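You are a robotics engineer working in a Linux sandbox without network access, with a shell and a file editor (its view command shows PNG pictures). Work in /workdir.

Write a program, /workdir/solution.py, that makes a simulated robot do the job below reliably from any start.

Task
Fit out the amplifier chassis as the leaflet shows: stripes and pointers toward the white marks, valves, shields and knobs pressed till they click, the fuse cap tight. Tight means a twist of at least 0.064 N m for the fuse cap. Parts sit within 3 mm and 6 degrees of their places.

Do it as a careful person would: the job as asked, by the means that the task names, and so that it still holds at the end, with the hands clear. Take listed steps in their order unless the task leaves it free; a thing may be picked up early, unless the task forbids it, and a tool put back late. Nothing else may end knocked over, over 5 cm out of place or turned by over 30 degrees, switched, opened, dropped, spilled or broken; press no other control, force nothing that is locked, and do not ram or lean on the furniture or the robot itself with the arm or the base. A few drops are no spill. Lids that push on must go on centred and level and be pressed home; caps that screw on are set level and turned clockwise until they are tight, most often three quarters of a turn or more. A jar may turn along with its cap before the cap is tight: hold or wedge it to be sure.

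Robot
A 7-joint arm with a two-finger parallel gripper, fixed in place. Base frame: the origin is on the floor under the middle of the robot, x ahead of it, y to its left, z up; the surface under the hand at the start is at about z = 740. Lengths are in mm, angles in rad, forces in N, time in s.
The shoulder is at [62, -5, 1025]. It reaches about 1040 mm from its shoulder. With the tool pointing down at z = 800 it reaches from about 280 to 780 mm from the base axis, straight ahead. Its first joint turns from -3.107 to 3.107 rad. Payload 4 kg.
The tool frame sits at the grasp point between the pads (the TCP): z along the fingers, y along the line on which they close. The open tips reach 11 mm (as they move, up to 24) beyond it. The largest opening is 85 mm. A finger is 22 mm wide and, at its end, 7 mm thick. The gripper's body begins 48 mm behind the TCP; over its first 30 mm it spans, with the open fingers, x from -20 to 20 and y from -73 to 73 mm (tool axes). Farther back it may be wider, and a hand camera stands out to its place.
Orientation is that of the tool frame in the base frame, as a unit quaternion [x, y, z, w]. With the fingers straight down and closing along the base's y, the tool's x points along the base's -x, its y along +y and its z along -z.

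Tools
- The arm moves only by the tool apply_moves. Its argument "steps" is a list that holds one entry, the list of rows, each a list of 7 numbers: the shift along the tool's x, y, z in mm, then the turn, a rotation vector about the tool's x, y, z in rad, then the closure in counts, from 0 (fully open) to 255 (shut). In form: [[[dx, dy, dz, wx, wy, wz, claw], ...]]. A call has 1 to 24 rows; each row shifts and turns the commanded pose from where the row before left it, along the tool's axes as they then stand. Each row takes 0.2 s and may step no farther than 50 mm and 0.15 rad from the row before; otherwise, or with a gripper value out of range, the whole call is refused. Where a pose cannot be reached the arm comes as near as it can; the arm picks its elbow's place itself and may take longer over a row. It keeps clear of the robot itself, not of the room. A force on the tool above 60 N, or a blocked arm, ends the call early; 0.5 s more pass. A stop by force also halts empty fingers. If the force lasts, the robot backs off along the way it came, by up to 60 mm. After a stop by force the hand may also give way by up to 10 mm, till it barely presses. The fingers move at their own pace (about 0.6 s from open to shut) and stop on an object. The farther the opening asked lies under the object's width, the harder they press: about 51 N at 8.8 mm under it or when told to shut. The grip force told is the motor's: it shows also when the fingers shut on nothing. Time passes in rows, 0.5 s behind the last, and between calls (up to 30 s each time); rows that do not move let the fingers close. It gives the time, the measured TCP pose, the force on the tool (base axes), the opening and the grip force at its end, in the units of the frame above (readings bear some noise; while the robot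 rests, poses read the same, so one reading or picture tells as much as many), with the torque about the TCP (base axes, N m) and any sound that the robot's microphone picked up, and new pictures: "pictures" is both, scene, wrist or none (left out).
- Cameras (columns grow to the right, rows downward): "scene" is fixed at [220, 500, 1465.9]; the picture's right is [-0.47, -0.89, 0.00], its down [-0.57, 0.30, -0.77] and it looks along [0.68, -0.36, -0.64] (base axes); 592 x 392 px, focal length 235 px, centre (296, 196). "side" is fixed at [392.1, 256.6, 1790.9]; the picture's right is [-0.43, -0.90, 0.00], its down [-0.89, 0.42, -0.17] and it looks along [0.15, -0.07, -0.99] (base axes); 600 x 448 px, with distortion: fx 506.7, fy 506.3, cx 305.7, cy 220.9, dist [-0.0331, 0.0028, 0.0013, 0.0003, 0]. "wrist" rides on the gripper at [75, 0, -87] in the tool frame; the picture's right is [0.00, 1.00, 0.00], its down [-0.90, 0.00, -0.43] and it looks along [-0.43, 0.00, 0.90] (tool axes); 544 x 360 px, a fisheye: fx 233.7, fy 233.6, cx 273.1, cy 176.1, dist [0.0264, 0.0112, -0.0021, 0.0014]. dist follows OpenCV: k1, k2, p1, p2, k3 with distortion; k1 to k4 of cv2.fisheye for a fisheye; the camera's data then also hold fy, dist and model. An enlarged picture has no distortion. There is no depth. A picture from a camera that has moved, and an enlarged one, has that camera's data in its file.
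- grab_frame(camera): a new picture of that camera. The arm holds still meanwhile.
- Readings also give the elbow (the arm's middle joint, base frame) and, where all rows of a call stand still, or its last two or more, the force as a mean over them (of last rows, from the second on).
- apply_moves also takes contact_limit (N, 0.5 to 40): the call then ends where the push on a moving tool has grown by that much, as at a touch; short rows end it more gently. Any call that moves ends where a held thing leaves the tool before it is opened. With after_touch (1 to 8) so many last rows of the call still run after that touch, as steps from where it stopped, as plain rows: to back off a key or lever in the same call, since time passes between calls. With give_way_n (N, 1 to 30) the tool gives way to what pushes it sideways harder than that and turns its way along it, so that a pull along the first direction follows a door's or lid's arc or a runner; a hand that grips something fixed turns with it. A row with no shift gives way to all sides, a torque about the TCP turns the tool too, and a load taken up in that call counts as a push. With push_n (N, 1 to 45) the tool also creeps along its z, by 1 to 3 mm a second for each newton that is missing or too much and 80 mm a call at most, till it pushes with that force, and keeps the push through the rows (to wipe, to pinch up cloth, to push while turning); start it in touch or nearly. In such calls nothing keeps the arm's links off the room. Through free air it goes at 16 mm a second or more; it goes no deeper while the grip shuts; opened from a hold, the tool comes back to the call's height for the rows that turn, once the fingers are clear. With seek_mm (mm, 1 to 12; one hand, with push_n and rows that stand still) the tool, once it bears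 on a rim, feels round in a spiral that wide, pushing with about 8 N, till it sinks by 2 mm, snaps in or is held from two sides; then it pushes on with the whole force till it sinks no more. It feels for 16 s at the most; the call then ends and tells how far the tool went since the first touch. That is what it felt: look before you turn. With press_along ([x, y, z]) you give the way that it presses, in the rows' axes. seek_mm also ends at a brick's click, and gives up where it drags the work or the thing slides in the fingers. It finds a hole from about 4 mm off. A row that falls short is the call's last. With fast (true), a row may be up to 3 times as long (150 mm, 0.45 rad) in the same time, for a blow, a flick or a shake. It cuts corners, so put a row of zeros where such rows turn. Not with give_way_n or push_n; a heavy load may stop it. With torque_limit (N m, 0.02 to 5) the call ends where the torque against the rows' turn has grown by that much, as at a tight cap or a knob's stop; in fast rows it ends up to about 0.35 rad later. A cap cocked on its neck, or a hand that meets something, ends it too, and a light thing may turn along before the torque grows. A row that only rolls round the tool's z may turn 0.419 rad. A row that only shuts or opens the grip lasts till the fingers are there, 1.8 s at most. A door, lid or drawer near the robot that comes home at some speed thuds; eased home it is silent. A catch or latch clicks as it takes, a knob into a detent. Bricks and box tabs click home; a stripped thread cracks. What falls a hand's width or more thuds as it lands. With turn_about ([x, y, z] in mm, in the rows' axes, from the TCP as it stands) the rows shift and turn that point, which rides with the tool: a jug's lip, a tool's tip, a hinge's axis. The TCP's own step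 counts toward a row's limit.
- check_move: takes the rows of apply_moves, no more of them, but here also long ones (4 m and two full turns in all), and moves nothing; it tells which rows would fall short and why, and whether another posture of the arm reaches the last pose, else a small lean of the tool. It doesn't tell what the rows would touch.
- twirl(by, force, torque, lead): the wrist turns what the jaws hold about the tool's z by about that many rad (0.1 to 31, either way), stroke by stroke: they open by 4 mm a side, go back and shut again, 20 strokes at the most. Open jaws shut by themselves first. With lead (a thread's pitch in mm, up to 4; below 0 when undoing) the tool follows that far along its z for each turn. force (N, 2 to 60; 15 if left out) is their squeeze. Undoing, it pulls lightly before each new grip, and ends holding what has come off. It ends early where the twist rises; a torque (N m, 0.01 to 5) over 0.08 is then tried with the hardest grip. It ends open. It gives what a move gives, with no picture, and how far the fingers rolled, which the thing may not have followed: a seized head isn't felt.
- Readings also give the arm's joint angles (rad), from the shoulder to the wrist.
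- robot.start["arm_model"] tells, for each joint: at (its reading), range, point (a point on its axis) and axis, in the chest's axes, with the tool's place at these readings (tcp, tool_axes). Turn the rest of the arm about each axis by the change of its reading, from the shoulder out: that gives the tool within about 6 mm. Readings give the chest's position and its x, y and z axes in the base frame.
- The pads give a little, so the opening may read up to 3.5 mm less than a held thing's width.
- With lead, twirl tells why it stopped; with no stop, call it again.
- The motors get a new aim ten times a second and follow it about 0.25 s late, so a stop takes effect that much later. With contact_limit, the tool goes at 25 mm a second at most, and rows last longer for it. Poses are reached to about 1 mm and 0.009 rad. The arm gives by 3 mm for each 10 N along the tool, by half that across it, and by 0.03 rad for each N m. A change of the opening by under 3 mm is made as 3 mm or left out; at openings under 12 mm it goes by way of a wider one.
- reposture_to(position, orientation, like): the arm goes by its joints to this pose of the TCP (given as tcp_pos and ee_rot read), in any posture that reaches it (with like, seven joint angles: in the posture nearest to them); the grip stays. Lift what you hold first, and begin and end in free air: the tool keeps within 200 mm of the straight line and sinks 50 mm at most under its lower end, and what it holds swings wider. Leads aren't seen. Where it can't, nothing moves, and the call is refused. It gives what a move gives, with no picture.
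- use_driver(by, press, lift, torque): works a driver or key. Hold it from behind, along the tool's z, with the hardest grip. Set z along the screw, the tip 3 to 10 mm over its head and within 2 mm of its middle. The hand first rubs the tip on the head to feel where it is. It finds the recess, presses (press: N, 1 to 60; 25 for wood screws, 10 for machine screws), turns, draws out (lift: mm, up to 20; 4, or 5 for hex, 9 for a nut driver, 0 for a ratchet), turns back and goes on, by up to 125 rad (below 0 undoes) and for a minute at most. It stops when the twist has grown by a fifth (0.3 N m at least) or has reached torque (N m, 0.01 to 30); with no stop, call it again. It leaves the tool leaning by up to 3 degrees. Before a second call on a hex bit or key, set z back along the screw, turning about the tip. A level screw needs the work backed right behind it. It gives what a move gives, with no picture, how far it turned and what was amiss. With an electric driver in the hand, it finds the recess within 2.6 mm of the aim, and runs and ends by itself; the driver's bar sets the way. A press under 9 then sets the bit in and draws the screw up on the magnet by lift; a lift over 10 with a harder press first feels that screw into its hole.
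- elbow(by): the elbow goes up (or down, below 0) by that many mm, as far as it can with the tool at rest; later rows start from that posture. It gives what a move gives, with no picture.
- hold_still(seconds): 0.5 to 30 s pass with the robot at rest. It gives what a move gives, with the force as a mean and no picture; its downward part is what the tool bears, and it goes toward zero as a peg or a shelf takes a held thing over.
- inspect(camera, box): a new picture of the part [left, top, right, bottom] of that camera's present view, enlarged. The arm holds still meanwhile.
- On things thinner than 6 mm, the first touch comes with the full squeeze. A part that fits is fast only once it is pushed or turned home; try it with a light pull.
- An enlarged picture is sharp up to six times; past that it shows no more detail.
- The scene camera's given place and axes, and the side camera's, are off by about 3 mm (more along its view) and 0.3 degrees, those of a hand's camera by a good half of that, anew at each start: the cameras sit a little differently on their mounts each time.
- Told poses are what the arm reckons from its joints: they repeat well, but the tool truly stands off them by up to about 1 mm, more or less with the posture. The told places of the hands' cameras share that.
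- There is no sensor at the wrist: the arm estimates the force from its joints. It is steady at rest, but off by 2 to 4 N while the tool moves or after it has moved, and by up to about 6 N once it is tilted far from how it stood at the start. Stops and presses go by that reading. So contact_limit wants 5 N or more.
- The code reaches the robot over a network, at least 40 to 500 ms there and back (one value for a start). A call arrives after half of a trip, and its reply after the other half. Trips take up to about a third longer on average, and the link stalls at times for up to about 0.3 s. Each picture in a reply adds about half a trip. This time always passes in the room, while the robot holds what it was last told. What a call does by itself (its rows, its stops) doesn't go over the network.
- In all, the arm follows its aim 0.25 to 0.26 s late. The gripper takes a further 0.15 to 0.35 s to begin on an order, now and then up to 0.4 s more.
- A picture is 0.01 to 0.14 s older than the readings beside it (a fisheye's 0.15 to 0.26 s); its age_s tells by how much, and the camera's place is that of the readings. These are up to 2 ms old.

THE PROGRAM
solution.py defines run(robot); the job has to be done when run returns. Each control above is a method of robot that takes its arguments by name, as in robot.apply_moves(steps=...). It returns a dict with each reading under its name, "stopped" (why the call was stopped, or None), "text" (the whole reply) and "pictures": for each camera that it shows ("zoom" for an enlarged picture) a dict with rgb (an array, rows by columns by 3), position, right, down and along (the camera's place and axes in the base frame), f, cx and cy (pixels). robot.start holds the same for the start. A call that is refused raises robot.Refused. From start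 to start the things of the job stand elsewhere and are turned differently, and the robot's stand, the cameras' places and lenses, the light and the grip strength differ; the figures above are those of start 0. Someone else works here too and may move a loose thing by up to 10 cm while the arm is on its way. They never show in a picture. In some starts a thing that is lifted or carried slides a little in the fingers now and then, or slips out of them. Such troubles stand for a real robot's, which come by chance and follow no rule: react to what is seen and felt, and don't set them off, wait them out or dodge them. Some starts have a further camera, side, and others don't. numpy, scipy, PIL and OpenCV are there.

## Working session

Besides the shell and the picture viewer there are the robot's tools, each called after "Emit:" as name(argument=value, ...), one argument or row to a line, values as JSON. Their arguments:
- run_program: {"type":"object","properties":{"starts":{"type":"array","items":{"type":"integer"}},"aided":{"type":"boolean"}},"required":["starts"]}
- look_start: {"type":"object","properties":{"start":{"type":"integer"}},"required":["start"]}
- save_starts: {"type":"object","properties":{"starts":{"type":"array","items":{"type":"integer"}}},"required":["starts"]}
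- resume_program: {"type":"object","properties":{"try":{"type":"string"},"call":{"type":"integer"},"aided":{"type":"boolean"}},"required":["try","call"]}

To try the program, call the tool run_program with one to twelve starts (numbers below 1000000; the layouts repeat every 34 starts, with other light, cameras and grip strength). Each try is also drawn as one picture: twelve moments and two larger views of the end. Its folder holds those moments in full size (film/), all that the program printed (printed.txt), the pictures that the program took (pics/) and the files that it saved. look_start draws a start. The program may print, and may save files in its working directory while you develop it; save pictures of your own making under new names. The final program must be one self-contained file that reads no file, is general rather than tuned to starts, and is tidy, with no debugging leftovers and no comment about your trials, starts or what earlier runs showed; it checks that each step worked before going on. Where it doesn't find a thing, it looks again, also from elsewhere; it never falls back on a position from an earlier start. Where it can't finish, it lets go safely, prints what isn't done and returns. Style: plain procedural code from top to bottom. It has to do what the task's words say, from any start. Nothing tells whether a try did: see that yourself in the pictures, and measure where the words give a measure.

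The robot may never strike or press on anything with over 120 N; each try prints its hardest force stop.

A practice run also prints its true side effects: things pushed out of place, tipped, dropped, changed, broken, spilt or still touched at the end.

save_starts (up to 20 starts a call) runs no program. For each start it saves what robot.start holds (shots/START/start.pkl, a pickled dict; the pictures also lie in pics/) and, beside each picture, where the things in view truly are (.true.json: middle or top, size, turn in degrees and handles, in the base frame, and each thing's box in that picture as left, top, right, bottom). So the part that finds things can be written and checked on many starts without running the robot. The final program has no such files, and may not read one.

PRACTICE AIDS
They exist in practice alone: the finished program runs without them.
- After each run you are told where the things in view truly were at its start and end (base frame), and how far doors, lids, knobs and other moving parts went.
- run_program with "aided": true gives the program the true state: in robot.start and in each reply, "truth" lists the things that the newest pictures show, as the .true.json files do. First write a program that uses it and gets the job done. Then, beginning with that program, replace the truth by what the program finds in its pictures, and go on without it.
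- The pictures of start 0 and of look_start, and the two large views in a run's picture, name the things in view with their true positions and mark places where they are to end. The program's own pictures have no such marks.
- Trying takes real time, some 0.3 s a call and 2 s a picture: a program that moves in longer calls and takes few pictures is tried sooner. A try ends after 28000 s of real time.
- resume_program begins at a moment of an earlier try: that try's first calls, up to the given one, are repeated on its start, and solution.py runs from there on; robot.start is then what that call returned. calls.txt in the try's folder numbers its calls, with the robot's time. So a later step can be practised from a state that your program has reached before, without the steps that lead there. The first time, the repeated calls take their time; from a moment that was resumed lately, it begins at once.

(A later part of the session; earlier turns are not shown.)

```bash
cd /workdir && cat src/a_head.py src/b_shapes.py src/b_views.py
```

```text
"""Fits out the amplifier chassis: big valves, small valves, shields, fuse, fuse cap, knobs.

Lengths are in mm, angles in rad, forces in N. A pose is a 4x4 matrix. A part's frame has its
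origin under its foot, z along its axis, and its stripe or pointer toward -y.
"""
import cv2
import numpy as np
from scipy import ndimage, optimize
from scipy.spatial.transform import Rotation

X, Y, Z = np.eye(3)
DEG = np.pi / 180
state = {}


class Trouble(Exception):
    """A step didn't go as planned."""


# ---------------------------------------------------------------- poses

def unit(v):
    v = np.asarray(v, float)
    return v / np.maximum(np.linalg.norm(v, axis=-1, keepdims=True), 1e-9)


def turn(vector):
    return Rotation.from_rotvec(np.array(vector, float)).as_matrix()


def spin(angle, axis=Z):
    return turn(np.multiply.outer(angle, axis))


def pose(position=(0, 0, 0), axes=np.eye(3)):
    position, axes = np.asarray(position, float), np.asarray(axes, float)
    T = np.zeros(np.broadcast_shapes(position.shape[:-1], axes.shape[:-2]) + (4, 4))
    T[..., :3, :3], T[..., :3, 3], T[..., 3, 3] = axes, position, 1
    return T


def inverse(T):
    R = np.swapaxes(T[..., :3, :3], -1, -2)
    return pose(-(R @ T[..., :3, 3:])[..., 0], R)


def carry(T, points):
    """The points of a frame in the frame above it."""
    points = np.asarray(points, float)
    if points.ndim == 1:
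        return T[..., :3, :3] @ points + T[..., :3, 3]
    return points @ np.swapaxes(T[..., :3, :3], -1, -2) + T[..., None, :3, 3]


def shifted(T, shift):
    return pose(T[..., :3, 3] + shift, T[..., :3, :3])


def axes_from(y, z):
    z = unit(z)
    x = unit(np.cross(y, z))
    return np.stack(np.broadcast_arrays(x, np.cross(z, x), z), -1)


def angle_between(a, b):
    return np.arccos(np.clip(np.sum(unit(a) * unit(b), -1), -1, 1))


def heading(angle):
    angle = np.asarray(angle, float)
    return np.stack([np.cos(angle), np.sin(angle), 0 * angle], -1)


def wrap(angle):
    return (angle + np.pi) % (2 * np.pi) - np.pi


def grid(*ranges):
    return np.stack(np.meshgrid(*ranges, indexing='ij'), -1).reshape(-1, len(ranges)).astype(float)


# ---------------------------------------------------------------- what the things look like

def block(x0, x1, y0, y1, z0, z1):
    low, high = np.array([x0, y0, z0], float), np.array([x1, y1, z1], float)
    return pose((low + high) / 2), (high - low) / 2, False


def drum(radius, z0, z1, x=0, y=0):
    return pose([x, y, (z0 + z1) / 2]), np.array([radius, radius, (z1 - z0) / 2]), True


DECK = 47.0
BIG_SOCKETS = [(-63, 42), (-2, 42), (61, 42)]
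SMALL_SOCKETS = [(-136, -35), (-80, -35), (-24, -35)]
SHAFTS = [(36, -35), (90, -35)]
HOLDER = (143, -35)
BIG_HOLES = [(33, 68), (33, 0), (-33, 68)]
SMALL_HOLES = [(-33, 0), (33, -68), (-33, -68)]
FUSE_BLOCK = (-33, -80)
VALVES = ('rectifier', 'power', 'preamp')
SHEET = pose(axes=spin(60.5 * DEG, X))

SOLIDS = {
    'rectifier': [drum(10.5, 0, 10), drum(16, 10, 33), drum(17, 33, 50), drum(19.5, 50, 80), drum(14, 80, 103)],
    'power': [drum(10.5, 0, 10), drum(16, 10, 32), drum(14.5, 32, 88)],
    'preamp': [drum(6.5, 0, 7), drum(10.5, 7, 53), drum(6, 53, 61)],
    'shield': [drum(13.5, 0, 65)],
    'fuse': [drum(3.15, 0, 32)],
    'cap': [drum(9.5, 0, 18)],
    'knob': [drum(10.5, 0, 3.1), drum(7.8, 3, 12.5), block(-4.7, 4.7, -3.8, 11.9, 12.5, 20), block(-2.2, 2.2, -11, -3, 3, 20)]
            + [(pose([1.8 * side, -10.6, 11.5], spin(-17.5 * side * DEG)), np.array([0.7, 7, 8.4]), False) for side in (1, -1)],
    'chassis': [block(-170, 170, -85, 85, -DECK, 0), block(-167, -107, 10, 74, 0, 52), block(107, 167, 10, 74, 0, 52)]
               + [drum(17, 0, 12, *at) for at in BIG_SOCKETS] + [drum(11.8, 0, 8, *at) for at in SMALL_SOCKETS]
               + [drum(3, 0, 14, *at) for at in SHAFTS] + [drum(9, 0, 14, *HOLDER), drum(6, 14, 20, *HOLDER)],
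    'rack': [block(-67.5, 67.5, -105, 105, 0, 8), block(-60, 60, -95, 95, 0, 20)],
    'board': [block(-67.5, 67.5, -115, 115, 0, 8), block(-45.5, -20.5, -92.5, -67.5, 8, 18)],
    'leaflet': [(SHEET @ pose([0, 156, -6]), np.array([214, 158, 10]), False), block(-214, 214, 75, 200, 0, 130),
                block(-214, 214, 140, 200, 0, 250), block(-800, 800, 185, 290, 0, 230)],
}


def solids_of(thing):
    shapes = thing.get('solids') or SOLIDS[thing['kind']]
    return [(thing['pose'] @ T, half, is_round) for T, half, is_round in shapes]


def scene_solids(*left_out):
    """The table and everything known to be on it."""
    solids = [block(-2000, 2000, -2000, 2000, 0, state['table'])]
    for thing in state['things']:
        if thing['pose'] is not None and not any(thing is other for other in left_out + (state['held'],)):
            solids += solids_of(thing)
    return solids


def distance(points, solid):
    """Signed distance of points from a box or a cylinder."""
    T, half, is_round = solid
    x, y, z = np.moveaxis(abs((points - T[:3, 3]) @ T[:3, :3]), -1, 0)
    if is_round:
        x, z = np.hypot(x, y) - half[0], z - half[2]
        return np.hypot(np.maximum(x, 0), np.maximum(z, 0)) + np.minimum(np.maximum(x, z), 0)
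    x, y, z = x - half[0], y - half[1], z - half[2]
    outside = np.sqrt(np.maximum(x, 0) ** 2 + np.maximum(y, 0) ** 2 + np.maximum(z, 0) ** 2)
    return outside + np.minimum(np.maximum(np.maximum(x, y), z), 0)


def first_hit(origins, rays, solids, shrink=0.0):
    """How far the rays go till they enter a solid."""
    nearest = np.full(rays.shape[:-1], np.inf)
    for T, half, is_round in solids:
        o, d, half = (origins - T[:3, 3]) @ T[:3, :3], rays @ T[:3, :3] + 1e-9, half - shrink
        enter, leave = (-np.sign(d) * half - o) / d, (np.sign(d) * half - o) / d
        if is_round:
            a, b = d[..., 0] ** 2 + d[..., 1] ** 2, o[..., 0] * d[..., 0] + o[..., 1] * d[..., 1]
            root = np.sqrt(np.maximum(b * b - a * (o[..., 0] ** 2 + o[..., 1] ** 2 - half[0] ** 2), 0))
            enter[..., 0] = enter[..., 1] = (-b - root) / a
            leave[..., 0] = leave[..., 1] = (-b + root) / a
        enter, leave = np.maximum(enter.max(-1), 0), leave.min(-1)
        nearest = np.where(leave > enter, np.minimum(nearest, enter), nearest)
    return nearest


def clearance(frames, centres, radii, solids, enough=30.0, worst=-3.0):
    """For each frame, the least gap between spheres that ride on it and the solids."""
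    gaps = np.full(len(frames), enough)
    if not len(frames):
        return gaps
    cells = np.unique(np.round(centres / 45), axis=0, return_inverse=True)[1].ravel()
    for cell in range(cells.max() + 1):
        own, size = centres[cells == cell], radii[cells == cell]
        middle = own.mean(0)
        extent = (np.linalg.norm(own - middle, axis=1) + size).max()
        middles = carry(frames, middle)
        for solid in solids:
            near = np.flatnonzero((distance(middles, solid) - extent < gaps) & (gaps > worst))
            if len(near):
                gaps[near] = np.minimum(gaps[near], (distance(carry(frames[near], own), solid) - size).min(1))
    return gaps


def skin(kind):
    """Points on the surface of a part."""
    points = []
    for T, half, is_round in SOLIDS[kind]:
        levels = np.linspace(-1, 1, int(half[2] / 4) + 2)
        if is_round:
            ring = grid(np.arange(16) * np.pi / 8, levels)
            points.append(carry(T, (heading(ring[:, 0]) + ring[:, 1:] * Z) * half))
        else:
            points.append(carry(T, grid((-1, 1), (-1, 1), levels) * half))
    return np.vstack(points)


# ---------------------------------------------------------------- the things' edges and colours

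def line(a, b, gap=1.0):
    """Samples of a straight edge: place, direction, surface normal (zero at a crease or mark) and length."""
    a, b = np.array(a, float), np.array(b, float)
    length = np.linalg.norm(b - a)
    n = int(np.ceil(length / gap))
    return np.c_[a + (np.arange(n)[:, None] + 0.5) / n * (b - a), np.tile([*unit(b - a), 0, 0, 0, length / n], (n, 1))]


def loop(corners, z, gap=1.0):
    return np.vstack([line((*a, z), (*b, z), gap) for a, b in zip(corners, corners[1:] + corners[:1])])


def oblong(x, y, z, gap=4.0, at=(0, 0)):
    return loop([(at[0] + i * x, at[1] + j * y) for i, j in ((-1, -1), (1, -1), (1, 1), (-1, 1))], z, gap)


def ring(radius, z, x=0, y=0):
    n = int(np.clip(radius * 6, 20, 60))
    out = heading(np.arange(n) * 2 * np.pi / n)
    return np.c_[radius * out + (x, y, z), np.cross(Z, out), 0 * out, np.full(n, 2 * np.pi * radius / n)]


def lathe(*profile, x=0, y=0):
    """Samples of a turned surface; those on its silhouette count as edges."""
    samples = []
    for (r0, z0), (r1, z1) in zip(profile, profile[1:]):
        for out in heading(np.arange(72) * 5 * DEG):
            side = line(r0 * out + (x, y, z0), r1 * out + (x, y, z1), 2.0)
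            side[:, 6:9] = np.cross(np.cross(Z, out), side[0, 3:6])
            samples.append(side)
    return np.vstack(samples)


def on_sheet(samples):
    """Samples laid out on the leaflet's page, as the page leans."""
    samples = np.vstack(samples)
    samples[:, :3], samples[:, 3:6] = carry(SHEET, samples[:, :3]), carry(SHEET, samples[:, 3:6])
    return samples


def pins(radius, z):
    return np.vstack([line(radius * out, radius * out + z * Z) for out in heading(np.arange(7) * 2 * np.pi / 7)])


def triangle(x, apex, base):
    return loop([(x, apex), (x - 5.15, base), (x + 5.15, base)], 0)


def patch(tint, xs, ys, z):
    """Samples of a flat coloured area: place, normal and tint."""
    return np.array([[x, y, z, 0, 0, 1, list(TINTS).index(tint)] for x, y in grid(xs, ys)])


def band(tint, radii, levels, facing=None, x=0, y=0):
    """Samples of a coloured wall, or of a disc that faces up (1) or down (-1)."""
    return np.array([[*(r * heading(a) + (x, y, z)), *(facing * Z if facing else heading(a)), list(TINTS).index(tint)]
                     for r, z, a in grid(radii, levels, np.arange(12) * 30 * DEG)])


# redness, blueness and brightness against the table (as logarithms), and how far each may stray
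TINTS = {
    'black': ((0.06, -0.03, -1.35), (0.12, 0.15, 0.5)),
    'brown': ((0.45, -0.43, -0.85), (0.12, 0.13, 0.5)),
    'glass': ((0.0, 0.01, -0.45), (0.06, 0.07, 0.35)),
    'steel': ((0.04, -0.01, 0.0), (0.08, 0.08, 0.6)),
    'red': ((1.2, -0.18, -0.75), (0.25, 0.17, 0.5)),
    'bore': ((1.6, 0.0, -2.0), (0.3, 0.25, 0.45)),
    'cream': ((0.1, -0.2, 0.15), (0.05, 0.065, 0.6)),
    'ceramic': ((0.03, -0.04, 0.4), (0.06, 0.07, 0.4)),
    'green': ((-0.23, -0.04, -0.5), (0.07, 0.06, 0.55)),
    'wood': ((0.18, -0.24, 0.0), (0.045, 0.05, 0.45)),
    'felt': ((0.55, -0.05, -0.6), (0.08, 0.07, 0.5)),
    'teal': ((-0.6, 0.1, -0.5), (0.2, 0.1, 0.6)),
    'dark print': ((-0.1, -0.03, -1.1), (0.1, 0.08, 0.45)),
    'table': ((0, 0, -0.1), (0.04, 0.04, 0.3)),
    'paper': ((0.03, 0.0, 0.1), (0.06, 0.06, 0.4)),
}
BLADE = [(4.7, 11.9), (-4.7, 11.9), (-4.7, -3.8), (0, -18.6), (4.7, -3.8)]

EDGES = {
    'rectifier': [pins(8.5, 10), lathe((15.7, 10.5), (15.7, 32)), ring(15.7, 10.5), ring(15.7, 32.5),
                  lathe((14.4, 36), (19.2, 62), (19.2, 71.5), (13.3, 86), (11.5, 98), (6, 102))],
    'power': [pins(8.5, 10), lathe((15.7, 11), (15.7, 32)), ring(15.7, 10.8), ring(15.7, 32.4),
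              lathe((14.3, 32), (14.3, 77), (11, 85.5), (0, 88))],
    'preamp': [pins(5.9, 7), lathe((10.4, 8), (10.4, 49.5), (6.2, 57.3), (2.3, 60.8)), lathe((6.1, 18), (6.1, 42)),
               ring(9.1, 16.7), ring(9.1, 43.6)],
    'shield': [lathe((13.7, 0), (13.7, 64)), ring(13.4, 0), ring(12.3, 0), ring(12.9, 64.6), ring(5.75, 65.1)],
    'fuse': [lathe((3.15, 0), (3.15, 32))] + [ring(3.15, z) for z in (0, 6, 26, 32)],
    'cap': [lathe((9.15, 0), (9.15, 17)), ring(8.9, 0), ring(6.5, 0), ring(9.1, 17.4)],
    'knob': [lathe((10.5, 0), (10.5, 3)), lathe((7.8, 5), (7.8, 12)), ring(10.5, 0.1), ring(10.5, 3.1), ring(7.8, 5),
             ring(3.1, 0.1), loop(BLADE, 19.9), loop(BLADE, 12.5), line((0, -18.6, 3), (0, -18.6, 20)),
             line((0, -2, 20.3), (0, -17, 20.3)), line((0, -2, 20.3), (0, -17, 20.3))]
            + [line((3.4 * side, -7.2, 3.1), (0, -18.6, 3.1)) for side in (1, -1)]
            + [line((4.7 * side, 11.9, 12.5), (4.7 * side, 11.9, 20)) for side in (1, -1)],
    'chassis': [ring(r, 10.4, *at) for at in BIG_SOCKETS for r in (17, 10.05)]
               + [ring(r, 6.5, *at) for at in SMALL_SOCKETS for r in (11.76, 6.65)]
               + [triangle(x, 22.16, 11.9) for x, _ in BIG_SOCKETS] + [triangle(x, -56.76, -67) for x, _ in SHAFTS]
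               + [oblong(169.4, 84.5, -1.9) * ([1] * 9 + [0.3])],
    'rack': [oblong(60.1, 95.2, 19.5), oblong(67, 104.8, 6), oblong(63.4, 100.9, 7.5)]
            + [ring(13.2, 19.5, *at) for at in BIG_HOLES] + [ring(6.9, 19.5, *at) for at in SMALL_HOLES],
    'board': [oblong(67, 114.5, 6), oblong(63.4, 110.9, 7.5), oblong(12.3, 12.3, 17.5, 1.5, FUSE_BLOCK)],
    'leaflet': [on_sheet([oblong(211, 152, 0, 6, (0, 156)), oblong(60, 30, 0, 6, (134.4, 49.3)), oblong(200, 44, 0, 6, (0, 143.5)),
                          oblong(68, 131, 0, 6, (0, 145))])],
}
COLOURS = {
    'rectifier': [band('brown', [16.5], (13, 19, 25, 31))],
    'power': [band('black', [16], (13, 18, 24, 29)), band('glass', [14.5], [55])],
    'preamp': [band('glass', [10.5], (12, 22, 32, 42))],
    'shield': [band('steel', [13.5], (6, 24, 41, 59)), band('black', (2, 4), [65], 1), band('steel', [10], [65], 1)],
    'fuse': [band('steel', [3.15], (3, 16, 29))],
    'cap': [band('red', [9.5], (3, 8, 14)), band('red', (3, 7), [18], 1), band('bore', (2, 4.5), [0], -1)],
    'knob': [band('cream', [7], (6, 10)), band('cream', [9.5], [2]), band('cream', [6.5], [0], -1), band('cream', [8.2], [3.5], 1),
             patch('cream', (-2.5, 2.5), (-4, 0, 4, 9), 20), patch('black', [0], (-4, -8, -12, -15), 20)],
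    'chassis': [patch('green', (-155, -108, -52, 5, 63, 120), (-72, -15), 0), patch('green', (-90, -32, 30, 90), [72], 0),
                patch('black', (-137, 137), (25, 42, 60), 52)]
               + [band('ceramic', [13.5], [12], 1, *at)[::3] for at in BIG_SOCKETS]
               + [band('ceramic', [9.2], [8], 1, *at)[::3] for at in SMALL_SOCKETS],
    'rack': [patch('wood', (-54, 0, 54), (-88, -34, 34, 88), 20)],
    'board': [patch('felt', (-55, 0, 55), (-104, -50, 0, 50, 104), 8), patch('wood', (-41, -25), (-88, -72), 18)],
    'leaflet': [on_sheet([patch('paper', (-120, 0, 110), (92, 182, 262), 0), patch('paper', (100, 150, 190), [292], 0),
                          patch('dark print', (95, 135, 175), (28, 53), 0), patch('dark print', (-160, -120), [218], 0),
                          patch('dark print', (-30, 25), [45], 0)])],
}
AROUND = unit(np.c_[heading(np.arange(600) * 2.39996)[:, :2] * np.sqrt(1 - np.linspace(-1, 1, 600) ** 2)[:, None],
                    np.linspace(-1, 1, 600)])


def middle_of(kind):
    return carry(SHEET, [0, 150, 0]) if kind == 'leaflet' else np.array([0, 0, LENGTH.get(kind, 0) / 2])


def aspects(kind):
    """For each way of looking at a thing: evenly spread samples of the edges and of the colours that show."""
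    if kind not in state['aspects']:
        edges, colours, tables = np.vstack(EDGES[kind]), np.vstack(COLOURS[kind]), ([], [])
        far, count = (250, 96) if kind in LENGTH else (450, 400)
        for way in AROUND:
            rays = unit(middle_of(kind) + far * way - edges[:, :3])
            weight = edges[:, 9] * np.linalg.norm(np.cross(edges[:, 3:6], rays), axis=1)
            weight *= abs(np.sum(edges[:, 6:9] * rays, 1)) <= 2.5 * DEG * np.hypot(rays[:, 0], rays[:, 1])
            shown = np.flatnonzero(weight)
            weight[shown] *= np.isinf(first_hit(edges[shown, :3], rays[shown], OPAQUE[kind], 0.4))
            tables[0].append(edges[spread(weight, count), :6])
            rays = np.tile(way, (len(colours), 1))
            weight = np.maximum(colours[:, 3:6] @ way - 0.2, 0) * np.isinf(first_hit(colours[:, :3], rays, OPAQUE[kind], 0.4))
            tables[1].append(colours[spread(weight, count // 4)][:, [0, 1, 2, 6]])
        state['aspects'][kind] = [np.array(table, np.float32) for table in tables]
    return state['aspects'][kind]


def spread(weight, count):
    total = np.cumsum(weight + 1e-9)
    return np.searchsorted(total, (np.arange(count) + 0.5) / count * total[-1])


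LENGTH = dict(rectifier=103, power=88, preamp=61, shield=65, fuse=32, cap=18, knob=20)
OPAQUE = dict(SOLIDS,
              rectifier=[drum(8.5, 0, 10), drum(15.7, 10.5, 32.5), drum(14, 34, 80), drum(10, 80, 98)],
              power=[drum(8.5, 0, 10), drum(15.7, 11, 32.4), drum(14.3, 32, 77), drum(10, 77, 85)],
              preamp=[drum(5.9, 0, 42), drum(9, 16.7, 17.8), drum(9, 42.5, 43.6), drum(6, 44, 57)],
              cap=[drum(9.1, 0, 17.4)], shield=[drum(13.3, 0, 64.6)],
              chassis=[block(-168, 168, -83, 83, -DECK, -2)] + SOLIDS['chassis'][1:3],
              rack=[block(-66, 66, -104, 104, 0, 6), block(-60, 60, -95, 95, 0, 19.5)], board=SOLIDS['board'][1:], leaflet=[])
```

```bash
cd /workdir && cat src/c_arm.py src/d_moves.py src/e_camera.py
```

```text
# ---------------------------------------------------------------- the arm's and the hand's shape

UPPER_ARM, FOREARM, HAND = 420.8, 314.4, 309.5
JOINT_LIMIT = np.array([3.05, 2.2, 3.05, 2.53, 3.05, 2.04, 3.05])
JOINT_AXES = (Z, Y, -Z, Y, -Z, Y, -Z)
TOOL_AXES = np.diag([-1.0, -1.0, 1.0])


def arm_shape(joints):
    """Tool pose, elbow and wrist for joint angles."""
    joints = np.atleast_2d(joints)
    R, frames = np.eye(3), []
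    for i, axis in enumerate(JOINT_AXES):
        R = R @ spin(joints[:, i], axis)
        frames.append(R)
    elbow = state['shoulder'] + UPPER_ARM * frames[2][:, :, 2]
    wrist = elbow + FOREARM * frames[4][:, :, 2]
    return pose(wrist + HAND * R[:, :, 2], R @ TOOL_AXES), elbow, wrist


def arm_joints(tools, swivel, flip):
    """Joint angles for tool poses, and how far (rad) they stay from limits and from a stretched arm."""
    w = tools[:, :3, 3] - HAND * tools[:, :3, 2] - state['shoulder']
    bend = (np.sum(w * w, 1) - UPPER_ARM ** 2 - FOREARM ** 2) / (2 * UPPER_ARM * FOREARM)
    q4 = np.arccos(np.clip(bend, -1, 1))
    q3 = swivel + 0 * q4
    ahead, aside = FOREARM * np.sin(q4) * np.cos(q3), -FOREARM * np.sin(q4) * np.sin(q3)
    spare = w[:, 0] ** 2 + w[:, 1] ** 2 - aside ** 2
    out = np.sqrt(np.maximum(spare, 1))
    q2 = np.arctan2(out, w[:, 2]) - np.arctan2(ahead, UPPER_ARM + FOREARM * np.cos(q4))
    q1 = wrap(np.arctan2(w[:, 1], w[:, 0]) - np.arctan2(aside, out))
    R = spin(q1) @ spin(q2, Y) @ spin(-q3) @ spin(q4, Y)
    M = np.swapaxes(R, 1, 2) @ tools[:, :3, :3] @ TOOL_AXES
    q6 = flip * np.arccos(np.clip(M[:, 2, 2], -1, 1))
    q5 = -np.arctan2(flip * M[:, 1, 2], flip * M[:, 0, 2])
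    q7 = -np.arctan2(flip * M[:, 2, 1], -flip * M[:, 2, 0])
    joints = np.stack([q1, q2, q3, q4, q5, q6, q7], 1)
    slack = np.minimum((JOINT_LIMIT - abs(joints)).min(1), q4 - 0.2)
    return joints, np.minimum(np.minimum(slack, abs(q6) - 0.1), (out - 120) / 300)


def tip_reach(width):
    """How far the finger tips reach beyond the TCP."""
    return np.sqrt(57.5 ** 2 - (width / 2 - 5.7) ** 2) - 33


def hand_spheres(width):
    """Centres and radii of spheres that cover the hand, and which of them are the finger ends."""
    half, tip = width / 2, tip_reach(width)
    across = np.linspace(-10.5, 10.5, 5)
    ends = [(x, half + y, tip - z, 0.5) for x in across for y, z in ((0.5, 0.5), (6.5, 0.5), (0.5, 8), (0.5, 17))]
    ends += [(x, half + 10, tip - z, 3.5) for x in (-7, 0, 7) for z in (10.5, 18, 26, 33)]
    ends += [(x, half + 3.5, tip - z, 3.5) for x in (-7.5, 7.5) for z in (4, 11, 18, 25, 33)]
    spring, pivot = np.array([13.2, -77.5]), np.array([half + 7.5, tip - 44.5])
    knuckle, swing = pivot + (18, -6.5), 0.8 * (1 - width / 85)
    driver = np.array([30.6 + 32 * np.cos(swing - 0.19), -83.5 + 32 * np.sin(swing - 0.19)])
    links = [(x, *(pivot + t * (spring - pivot)), 6) for x in (-13.5, 0, 13.5) for t in (0, 0.17, 0.34, 0.55)]
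    links += [(x, *(pivot + knuckle) / 2, 6) for x in (-7.5, 7.5)]
    links += [(x, *(knuckle + t * (driver - knuckle)), 7.5) for x in (-7, 7) for t in np.linspace(0, 1, 6)]
    links += [(x, 11, -58, 10) for x in (-9, 9)] + [(0, 23, -68, 19), (0, 38, -80, 15), (52, 24, -151, 25)]
    links += [(x, 10, z, 9) for x, z in ((74, -96), (90, -103), (80, -111))]
    body = [(0, 0, z, 41) for z in (-110, -135, -165, -200, -235)]
    body += [(0, 0, -85, 27), (52, 0, -115, 13), (52, 0, -151, 25), (0, 0, -270, 50), (0, 0, -310, 58)]
    side = np.array(ends + links)
    spheres = np.vstack([side, side * (1, -1, 1, 1), body])
    is_end = np.r_[np.tile(np.arange(len(side)) < len(ends), 2), np.zeros(len(body), bool)]
    return spheres[:, :3], spheres[:, 3], is_end


def finger_solids(width):
    half, tip = width / 2, tip_reach(width)
    return [block(-x, x, *sorted(side * (half + np.array(ys))), tip - far, tip - near) for side in (1, -1)
            for x, ys, near, far in ((11.5, (-0.3, 8), -0.5, 38), (11.5, (5, 15), 6, 45), (20, (-2, 32), 37, 70))]


def load_spheres(width):
    """The hand together with the part in it."""
    centres, radii, _ = hand_spheres(width)
    if state['held'] is not None:
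        points = carry(state['grip'], skin(state['held']['kind']))
        centres, radii = np.vstack([centres, points]), np.r_[radii, np.zeros(len(points))]
    return centres, radii


def arm_clearance(joints, solids):
    """The least gap between the arm's links and the solids, and between the hand and the arm's own column."""
    tools, elbow, wrist = arm_shape(joints)
    t = np.linspace(0, 1, 7)[:, None, None]
    links = np.concatenate([elbow + t * (wrist - elbow), elbow + 0.6 * t * (state['shoulder'] - elbow)])
    gaps = np.min([distance(links, solid).min(0) for solid in solids], 0) - 58
    column = drum(60, 0, state['shoulder'][2] + 70, *state['shoulder'][:2])
    return np.minimum(gaps, distance(wrist + t * (tools[:, :3, 3] - wrist), column).min(0) - 110)


def best_joints(tools, solids, rise=0.0, near=None):
    """For each tool pose the best posture that also reaches it raised by rise, and that posture's merit.

    The merit is 0 at best and -inf where there is no such posture.
    """
    best, merit = np.zeros((len(tools), 7)), np.full(len(tools), -np.inf)
    for swivel, flip in grid((0, 0.45, -0.45, 0.9, -0.9), (1, -1)):
        joints, slack = arm_joints(tools, swivel, flip)
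        if rise:
            raised, spare = arm_joints(shifted(tools, rise * Z), swivel, flip)
            slack = np.where(abs(raised - joints).max(1) < 0.9, np.minimum(slack, spare), -1)
        score = -0.6 * abs(swivel) - 4 * np.maximum(0.3 - slack, 0)
        if near is not None:
            score = score - 0.15 * abs(joints - near).sum(1)
        better = np.flatnonzero((slack > 0.06) & (score > merit))
        if len(better):
            better = better[arm_clearance(joints[better], solids) > 12]
            best[better], merit[better] = joints[better], score[better]
    return best, merit


# ---------------------------------------------------------------- moving

def take_in(reply):
    state['reply'] = reply
    state['heard'] += str(reply.get('heard', ''))
    state['tool'] = pose(reply['tcp_pos'], Rotation.from_quat(reply['ee_rot']).as_matrix())
    return reply


def counts(width):
    return float(np.interp(-width, [-85.1, -64.0, -41.7, -21.6, 0], [0, 65, 130, 190, 255]))


def send(rows, **options):
    rows = [[float(v) for v in row] + [round(counts(state['opening']))] for row in rows]
    return take_in(state['robot'].apply_moves(steps=[rows], **options))


def move(target, step=30.0, swing=0.12, **options):
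    """Goes along a straight line, in rows of the given length."""
    start = state['tool']
    way = target[:3, 3] - start[:3, 3]
    twist = Rotation.from_matrix(start[:3, :3].T @ target[:3, :3]).as_rotvec()
    n = max(1, int(np.ceil(max(np.linalg.norm(way) / step, np.linalg.norm(twist) / swing))))
    rows = [[*(start[:3, :3] @ turn(twist * i / n)).T @ way / n, *twist / n] for i in range(n)]
    for first in range(0, n, 24):
        reply = send(rows[first:first + 24], **options)
        if reply['stopped']:
            break
    return reply


def set_fingers(width):
    state['opening'] = width
    return send([[0] * 6])


def joints_now():
    return np.array(state['reply']['joint angles'])


def joints_like(tools, joints):
    """The joint angles, and their slack, for tool poses near a posture."""
    return arm_joints(tools.reshape(-1, 4, 4), joints[2], np.sign(joints[5]))


def check_hold():
    part = state['held']
    if part is not None and state['reply']['gripper_width'] < 0.75 * state['hold width'] - 2:
        state['held'] = None
        lose(part, state['tool'][:3, 3])
        raise Trouble('the %s slipped out of the fingers' % part['kind'])


def canopy():
    """The space in which parts might stand unnoticed."""
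    solids = [block(-2000, 2000, -2000, 2000, 0, state['table'] + state['headroom'])]
    if state['rack']['pose'] is not None and any(part['pose'] is None for part in state['parts'] if part['kind'] in VALVES):
        solids += [(state['rack']['pose'] @ T, half, is_round) for T, half, is_round in [block(-55, 55, -90, 90, 0, 115)]]
    return solids


def raised_joints(joints, rise):
    """The posture with the wrist that much higher, and drawn in where the arm is too short for it."""
    tool, _, wrist = arm_shape(joints)
    reach = wrist[0] + rise * Z - state['shoulder']
    longest = max(715, np.linalg.norm(wrist[0] - state['shoulder']))
    flat = np.hypot(reach[0], reach[1])
    pull = min(0, np.sqrt(max(longest ** 2 - reach[2] ** 2, 0)) - flat)
    raised = joints.copy()
    tool = shifted(tool, rise * Z + pull * unit(reach * (1, 1, 0)))
    options = [arm_joints(tool, joints[2], flip)[0][0] for flip in (1, -1)]
    option = min(options, key=lambda q: abs(q - joints).sum())
    raised[:4] = option[:4]
    if abs(option - joints).max() < 1.2:
        raised = option
    return np.clip(raised, 0.03 - JOINT_LIMIT, JOINT_LIMIT - 0.03)


def plan_way(goal):
    """Postures that lead to the goal through free air, or None."""
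    spheres, start = load_spheres(state['reply']['gripper_width']), joints_now()

    def is_free(route, solids, least):
        path = np.vstack([a + np.linspace(0, 1, int(abs(b - a).max() / 0.025) + 2)[:, None] * (b - a) for a, b in zip(route, route[1:])])
        tools = arm_shape(path)[0]
        gaps = np.minimum(clearance(tools, *spheres, solids, worst=-np.inf), arm_clearance(path, solids))
        need = [gaps[end] - 2 + 0.25 * np.linalg.norm((tools - tools[end])[:, :2, 3], axis=1) for end in (0, -1)]
        return (gaps >= np.minimum(np.minimum(*need), least)).all()

    routes = [[start, goal]]
    for rise in (50, 110, 190, 300, 420):
        up, over = raised_joints(start, rise), raised_joints(goal, rise)
        routes += [[start, up, goal], [start, over, goal], [start, up, over, goal]]
    return next((route for route in routes if is_free(route, canopy(), 5) and is_free(route, scene_solids(), 22)), None)


def travel(target, joints):
    """Takes the tool through free air to a pose, in the given posture. Tells whether it got there."""
    route = plan_way(joints)
    if route is None:
        return False
    stops = []
    for a, b in zip(route, route[1:]):
        n = int(abs((b - a) * (1, 1, 0.7, 1, 0.7, 1, 0.3)).max() / 1.3) + 1
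        stops += [a + (b - a) * (i + 1) / n for i in range(n)]
    for stop in stops:
        T = target if stop is stops[-1] else arm_shape(stop)[0][0]
        try:
            take_in(state['robot'].reposture_to(position=T[:3, 3].tolist(), like=stop.tolist(),
                                                orientation=Rotation.from_matrix(T[:3, :3]).as_quat().tolist()))
        except state['robot'].Refused:
            return False
        check_hold()
        if state['reply']['stopped']:
            return False
    return np.linalg.norm(state['tool'][:3, 3] - target[:3, 3]) < 6


def travel_to_any(tools, merit):
    """Goes to the best of these tool poses that can be reached, well clear of everything. Tells whether there was one."""
    solids, spheres = scene_solids() + canopy(), load_spheres(state['reply']['gripper_width'])
    joints, ease = best_joints(tools, solids, 0, joints_now())
    order = np.argsort(-merit - ease)[:np.isfinite(ease).sum()]
    for some in np.array_split(order, len(order) // 300 + 1):
        for i in some[clearance(tools[some], *spheres, solids, 16.0) > 15][:30:5]:
            if travel(tools[i], joints[i]):
                return True
    return False


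def clear_of(tool, joints, way, least):
    """The nearest pose along a way from the tool's at which the hand is well clear, or the farthest that the arm reaches."""
    tools = shifted(tool, np.arange(0, least + 130, 10)[:, None] * way)
    postures, slack = joints_like(tools, joints)
    fine = (slack > min(0.02, slack[0] - 0.01)) & (abs(postures - postures[0]).max(1) < 1.2)
    count = max(np.cumprod(fine).sum(), 2)
    gaps = clearance(tools[:count], *load_spheres(state['opening'] or state['hold width']), scene_solids())
    clear = np.flatnonzero((gaps > 24) & (10 * np.arange(count) >= least))
    i = clear[0] if len(clear) else count - 1
    return tools[i], postures[i]


def go_near(tool, way, least):
    """Goes through free air to where a straight move against that way leads to the tool pose."""
    joints, ease = best_joints(tool[None], scene_solids(), 30, joints_now())
    if not np.isfinite(ease[0]) or not travel(*clear_of(tool, joints[0], way, least)):
        raise Trouble('no free way for the arm')


def withdraw(way, least):
    move(clear_of(state['tool'], joints_now(), way, least)[0], step=15)
    check_hold()


def settle(target):
    """Goes to a pose as exactly as the arm can, ready to stop at a touch. Tells whether it got there."""
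    for _ in range(3):
        if np.linalg.norm(state['tool'][:3, 3] - target[:3, 3]) > 0.35 and move(target, step=5, contact_limit=9)['stopped']:
            check_hold()
            break
    return np.linalg.norm(state['tool'][:3, 3] - target[:3, 3]) < 2.5


# ---------------------------------------------------------------- taking pictures

def camera_pose(picture):
    u, _, v = np.linalg.svd(np.stack([picture['right'], picture['down'], picture['along']], 1))
    return pose(picture['position'], u @ v)


def project(view, points):
    local = (points - view['camera'][:3, 3]) @ view['camera'][:3, :3]
    return local[..., :2] / np.maximum(local[..., 2:], 1) * view['f'] + view['centre']


def snap(point, size):
    """An enlarged picture from the hand's camera, about size mm across at the point."""
    lens = state['lens']
    local = carry(inverse(state['tool'] @ state['eye']), point)
    off = angle_between(local, Z)
    off *= 1 + sum(k * off ** (2 * i + 2) for i, k in enumerate(lens['dist']))
    middle = lens['f'] * off * unit(local[:2]) + (lens['cx'], lens['cy'])
    half = max(lens['f'] * np.arctan(size / 2 / np.linalg.norm(local)), 25)
    limit = np.array(lens['rgb'].shape[1::-1])
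    middle = np.clip(middle, 10, limit - 10)
    box = np.r_[np.maximum(middle - half, 0), np.minimum(middle + half, limit)]
    reply = state['robot'].inspect(camera='wrist', box=[int(v) for v in box])
    state['heard'] += str(reply.get('heard', ''))
    return make_view(reply['pictures']['zoom'], state['reply']['gripper_width'])


def make_view(picture, width):
    told = camera_pose(picture)
    return dict(told=told, tool=told @ inverse(state['eye']), camera=told @ state['eye_fix'], width=width,
                f=picture['f'], centre=np.array([picture['cx'], picture['cy']]), rgb=picture['rgb'].astype(np.float32))


WAYS = np.array([Z] + [np.sin(polar) * heading(bearing + 3 * polar) + np.cos(polar) * Z
                       for polar, bearing in grid(np.array([16, 31, 45, 58]) * DEG, np.arange(12) * 30 * DEG)])


def outlooks(spots, solids, earlier, polar):
    """How good each way of looking at these spots is: unhindered, about polar off the vertical, unlike the earlier views."""
    rays = np.broadcast_to(WAYS[:, None], (len(WAYS), len(spots), 3))
    merit = -6 * np.isfinite(first_hit(spots, rays, solids)).mean(1) - 2 * abs(angle_between(WAYS, Z) - polar)
    for view in earlier:
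        merit -= 3.5 * np.maximum(1 - angle_between(WAYS, view['camera'][:3, 3] - spots.mean(0)) / (1.7 * polar + 0.1), 0)
    return merit


def look(point, far, size, wish):
    """Takes a picture of the point from about that far away, along the best of the ways that the arm can take; or None."""
    way, scale, roll, pitch, skew = grid(np.argsort(-wish)[:32], (1, 1.25, 1.6), np.arange(8) * 45 * DEG,
                                         (-3 * DEG, 11 * DEG), (-0.35, 0, 0.35)).T
    rays = WAYS[way.astype(int)]
    axes = axes_from(heading(roll), -rays) @ spin(skew, X) @ spin(pitch, Y)
    tools = pose(point + (far * scale)[:, None] * rays - axes @ state['eye'][:3, 3], axes)
    merit = wish[way.astype(int)] - 3.5 * (scale - 1) - abs(skew) - (0.4 + 6 * max(size / far - 0.6, 0)) * (pitch < 0)
    if size > 200 and state['held'] is None and state['opening'] < 85:
        set_fingers(85)
    return snap(point, size) if travel_to_any(tools, merit) else None


def look_round(spots, far, size, count, polar, solids, extra=0.0):
    """Pictures of the spots from several sides."""
    views = []
    for _ in range(count):
        view = look(spots.mean(0), far, size, outlooks(spots, solids, views, polar) + extra)
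        if view is None:
            break
        views.append(view)
    return views
```

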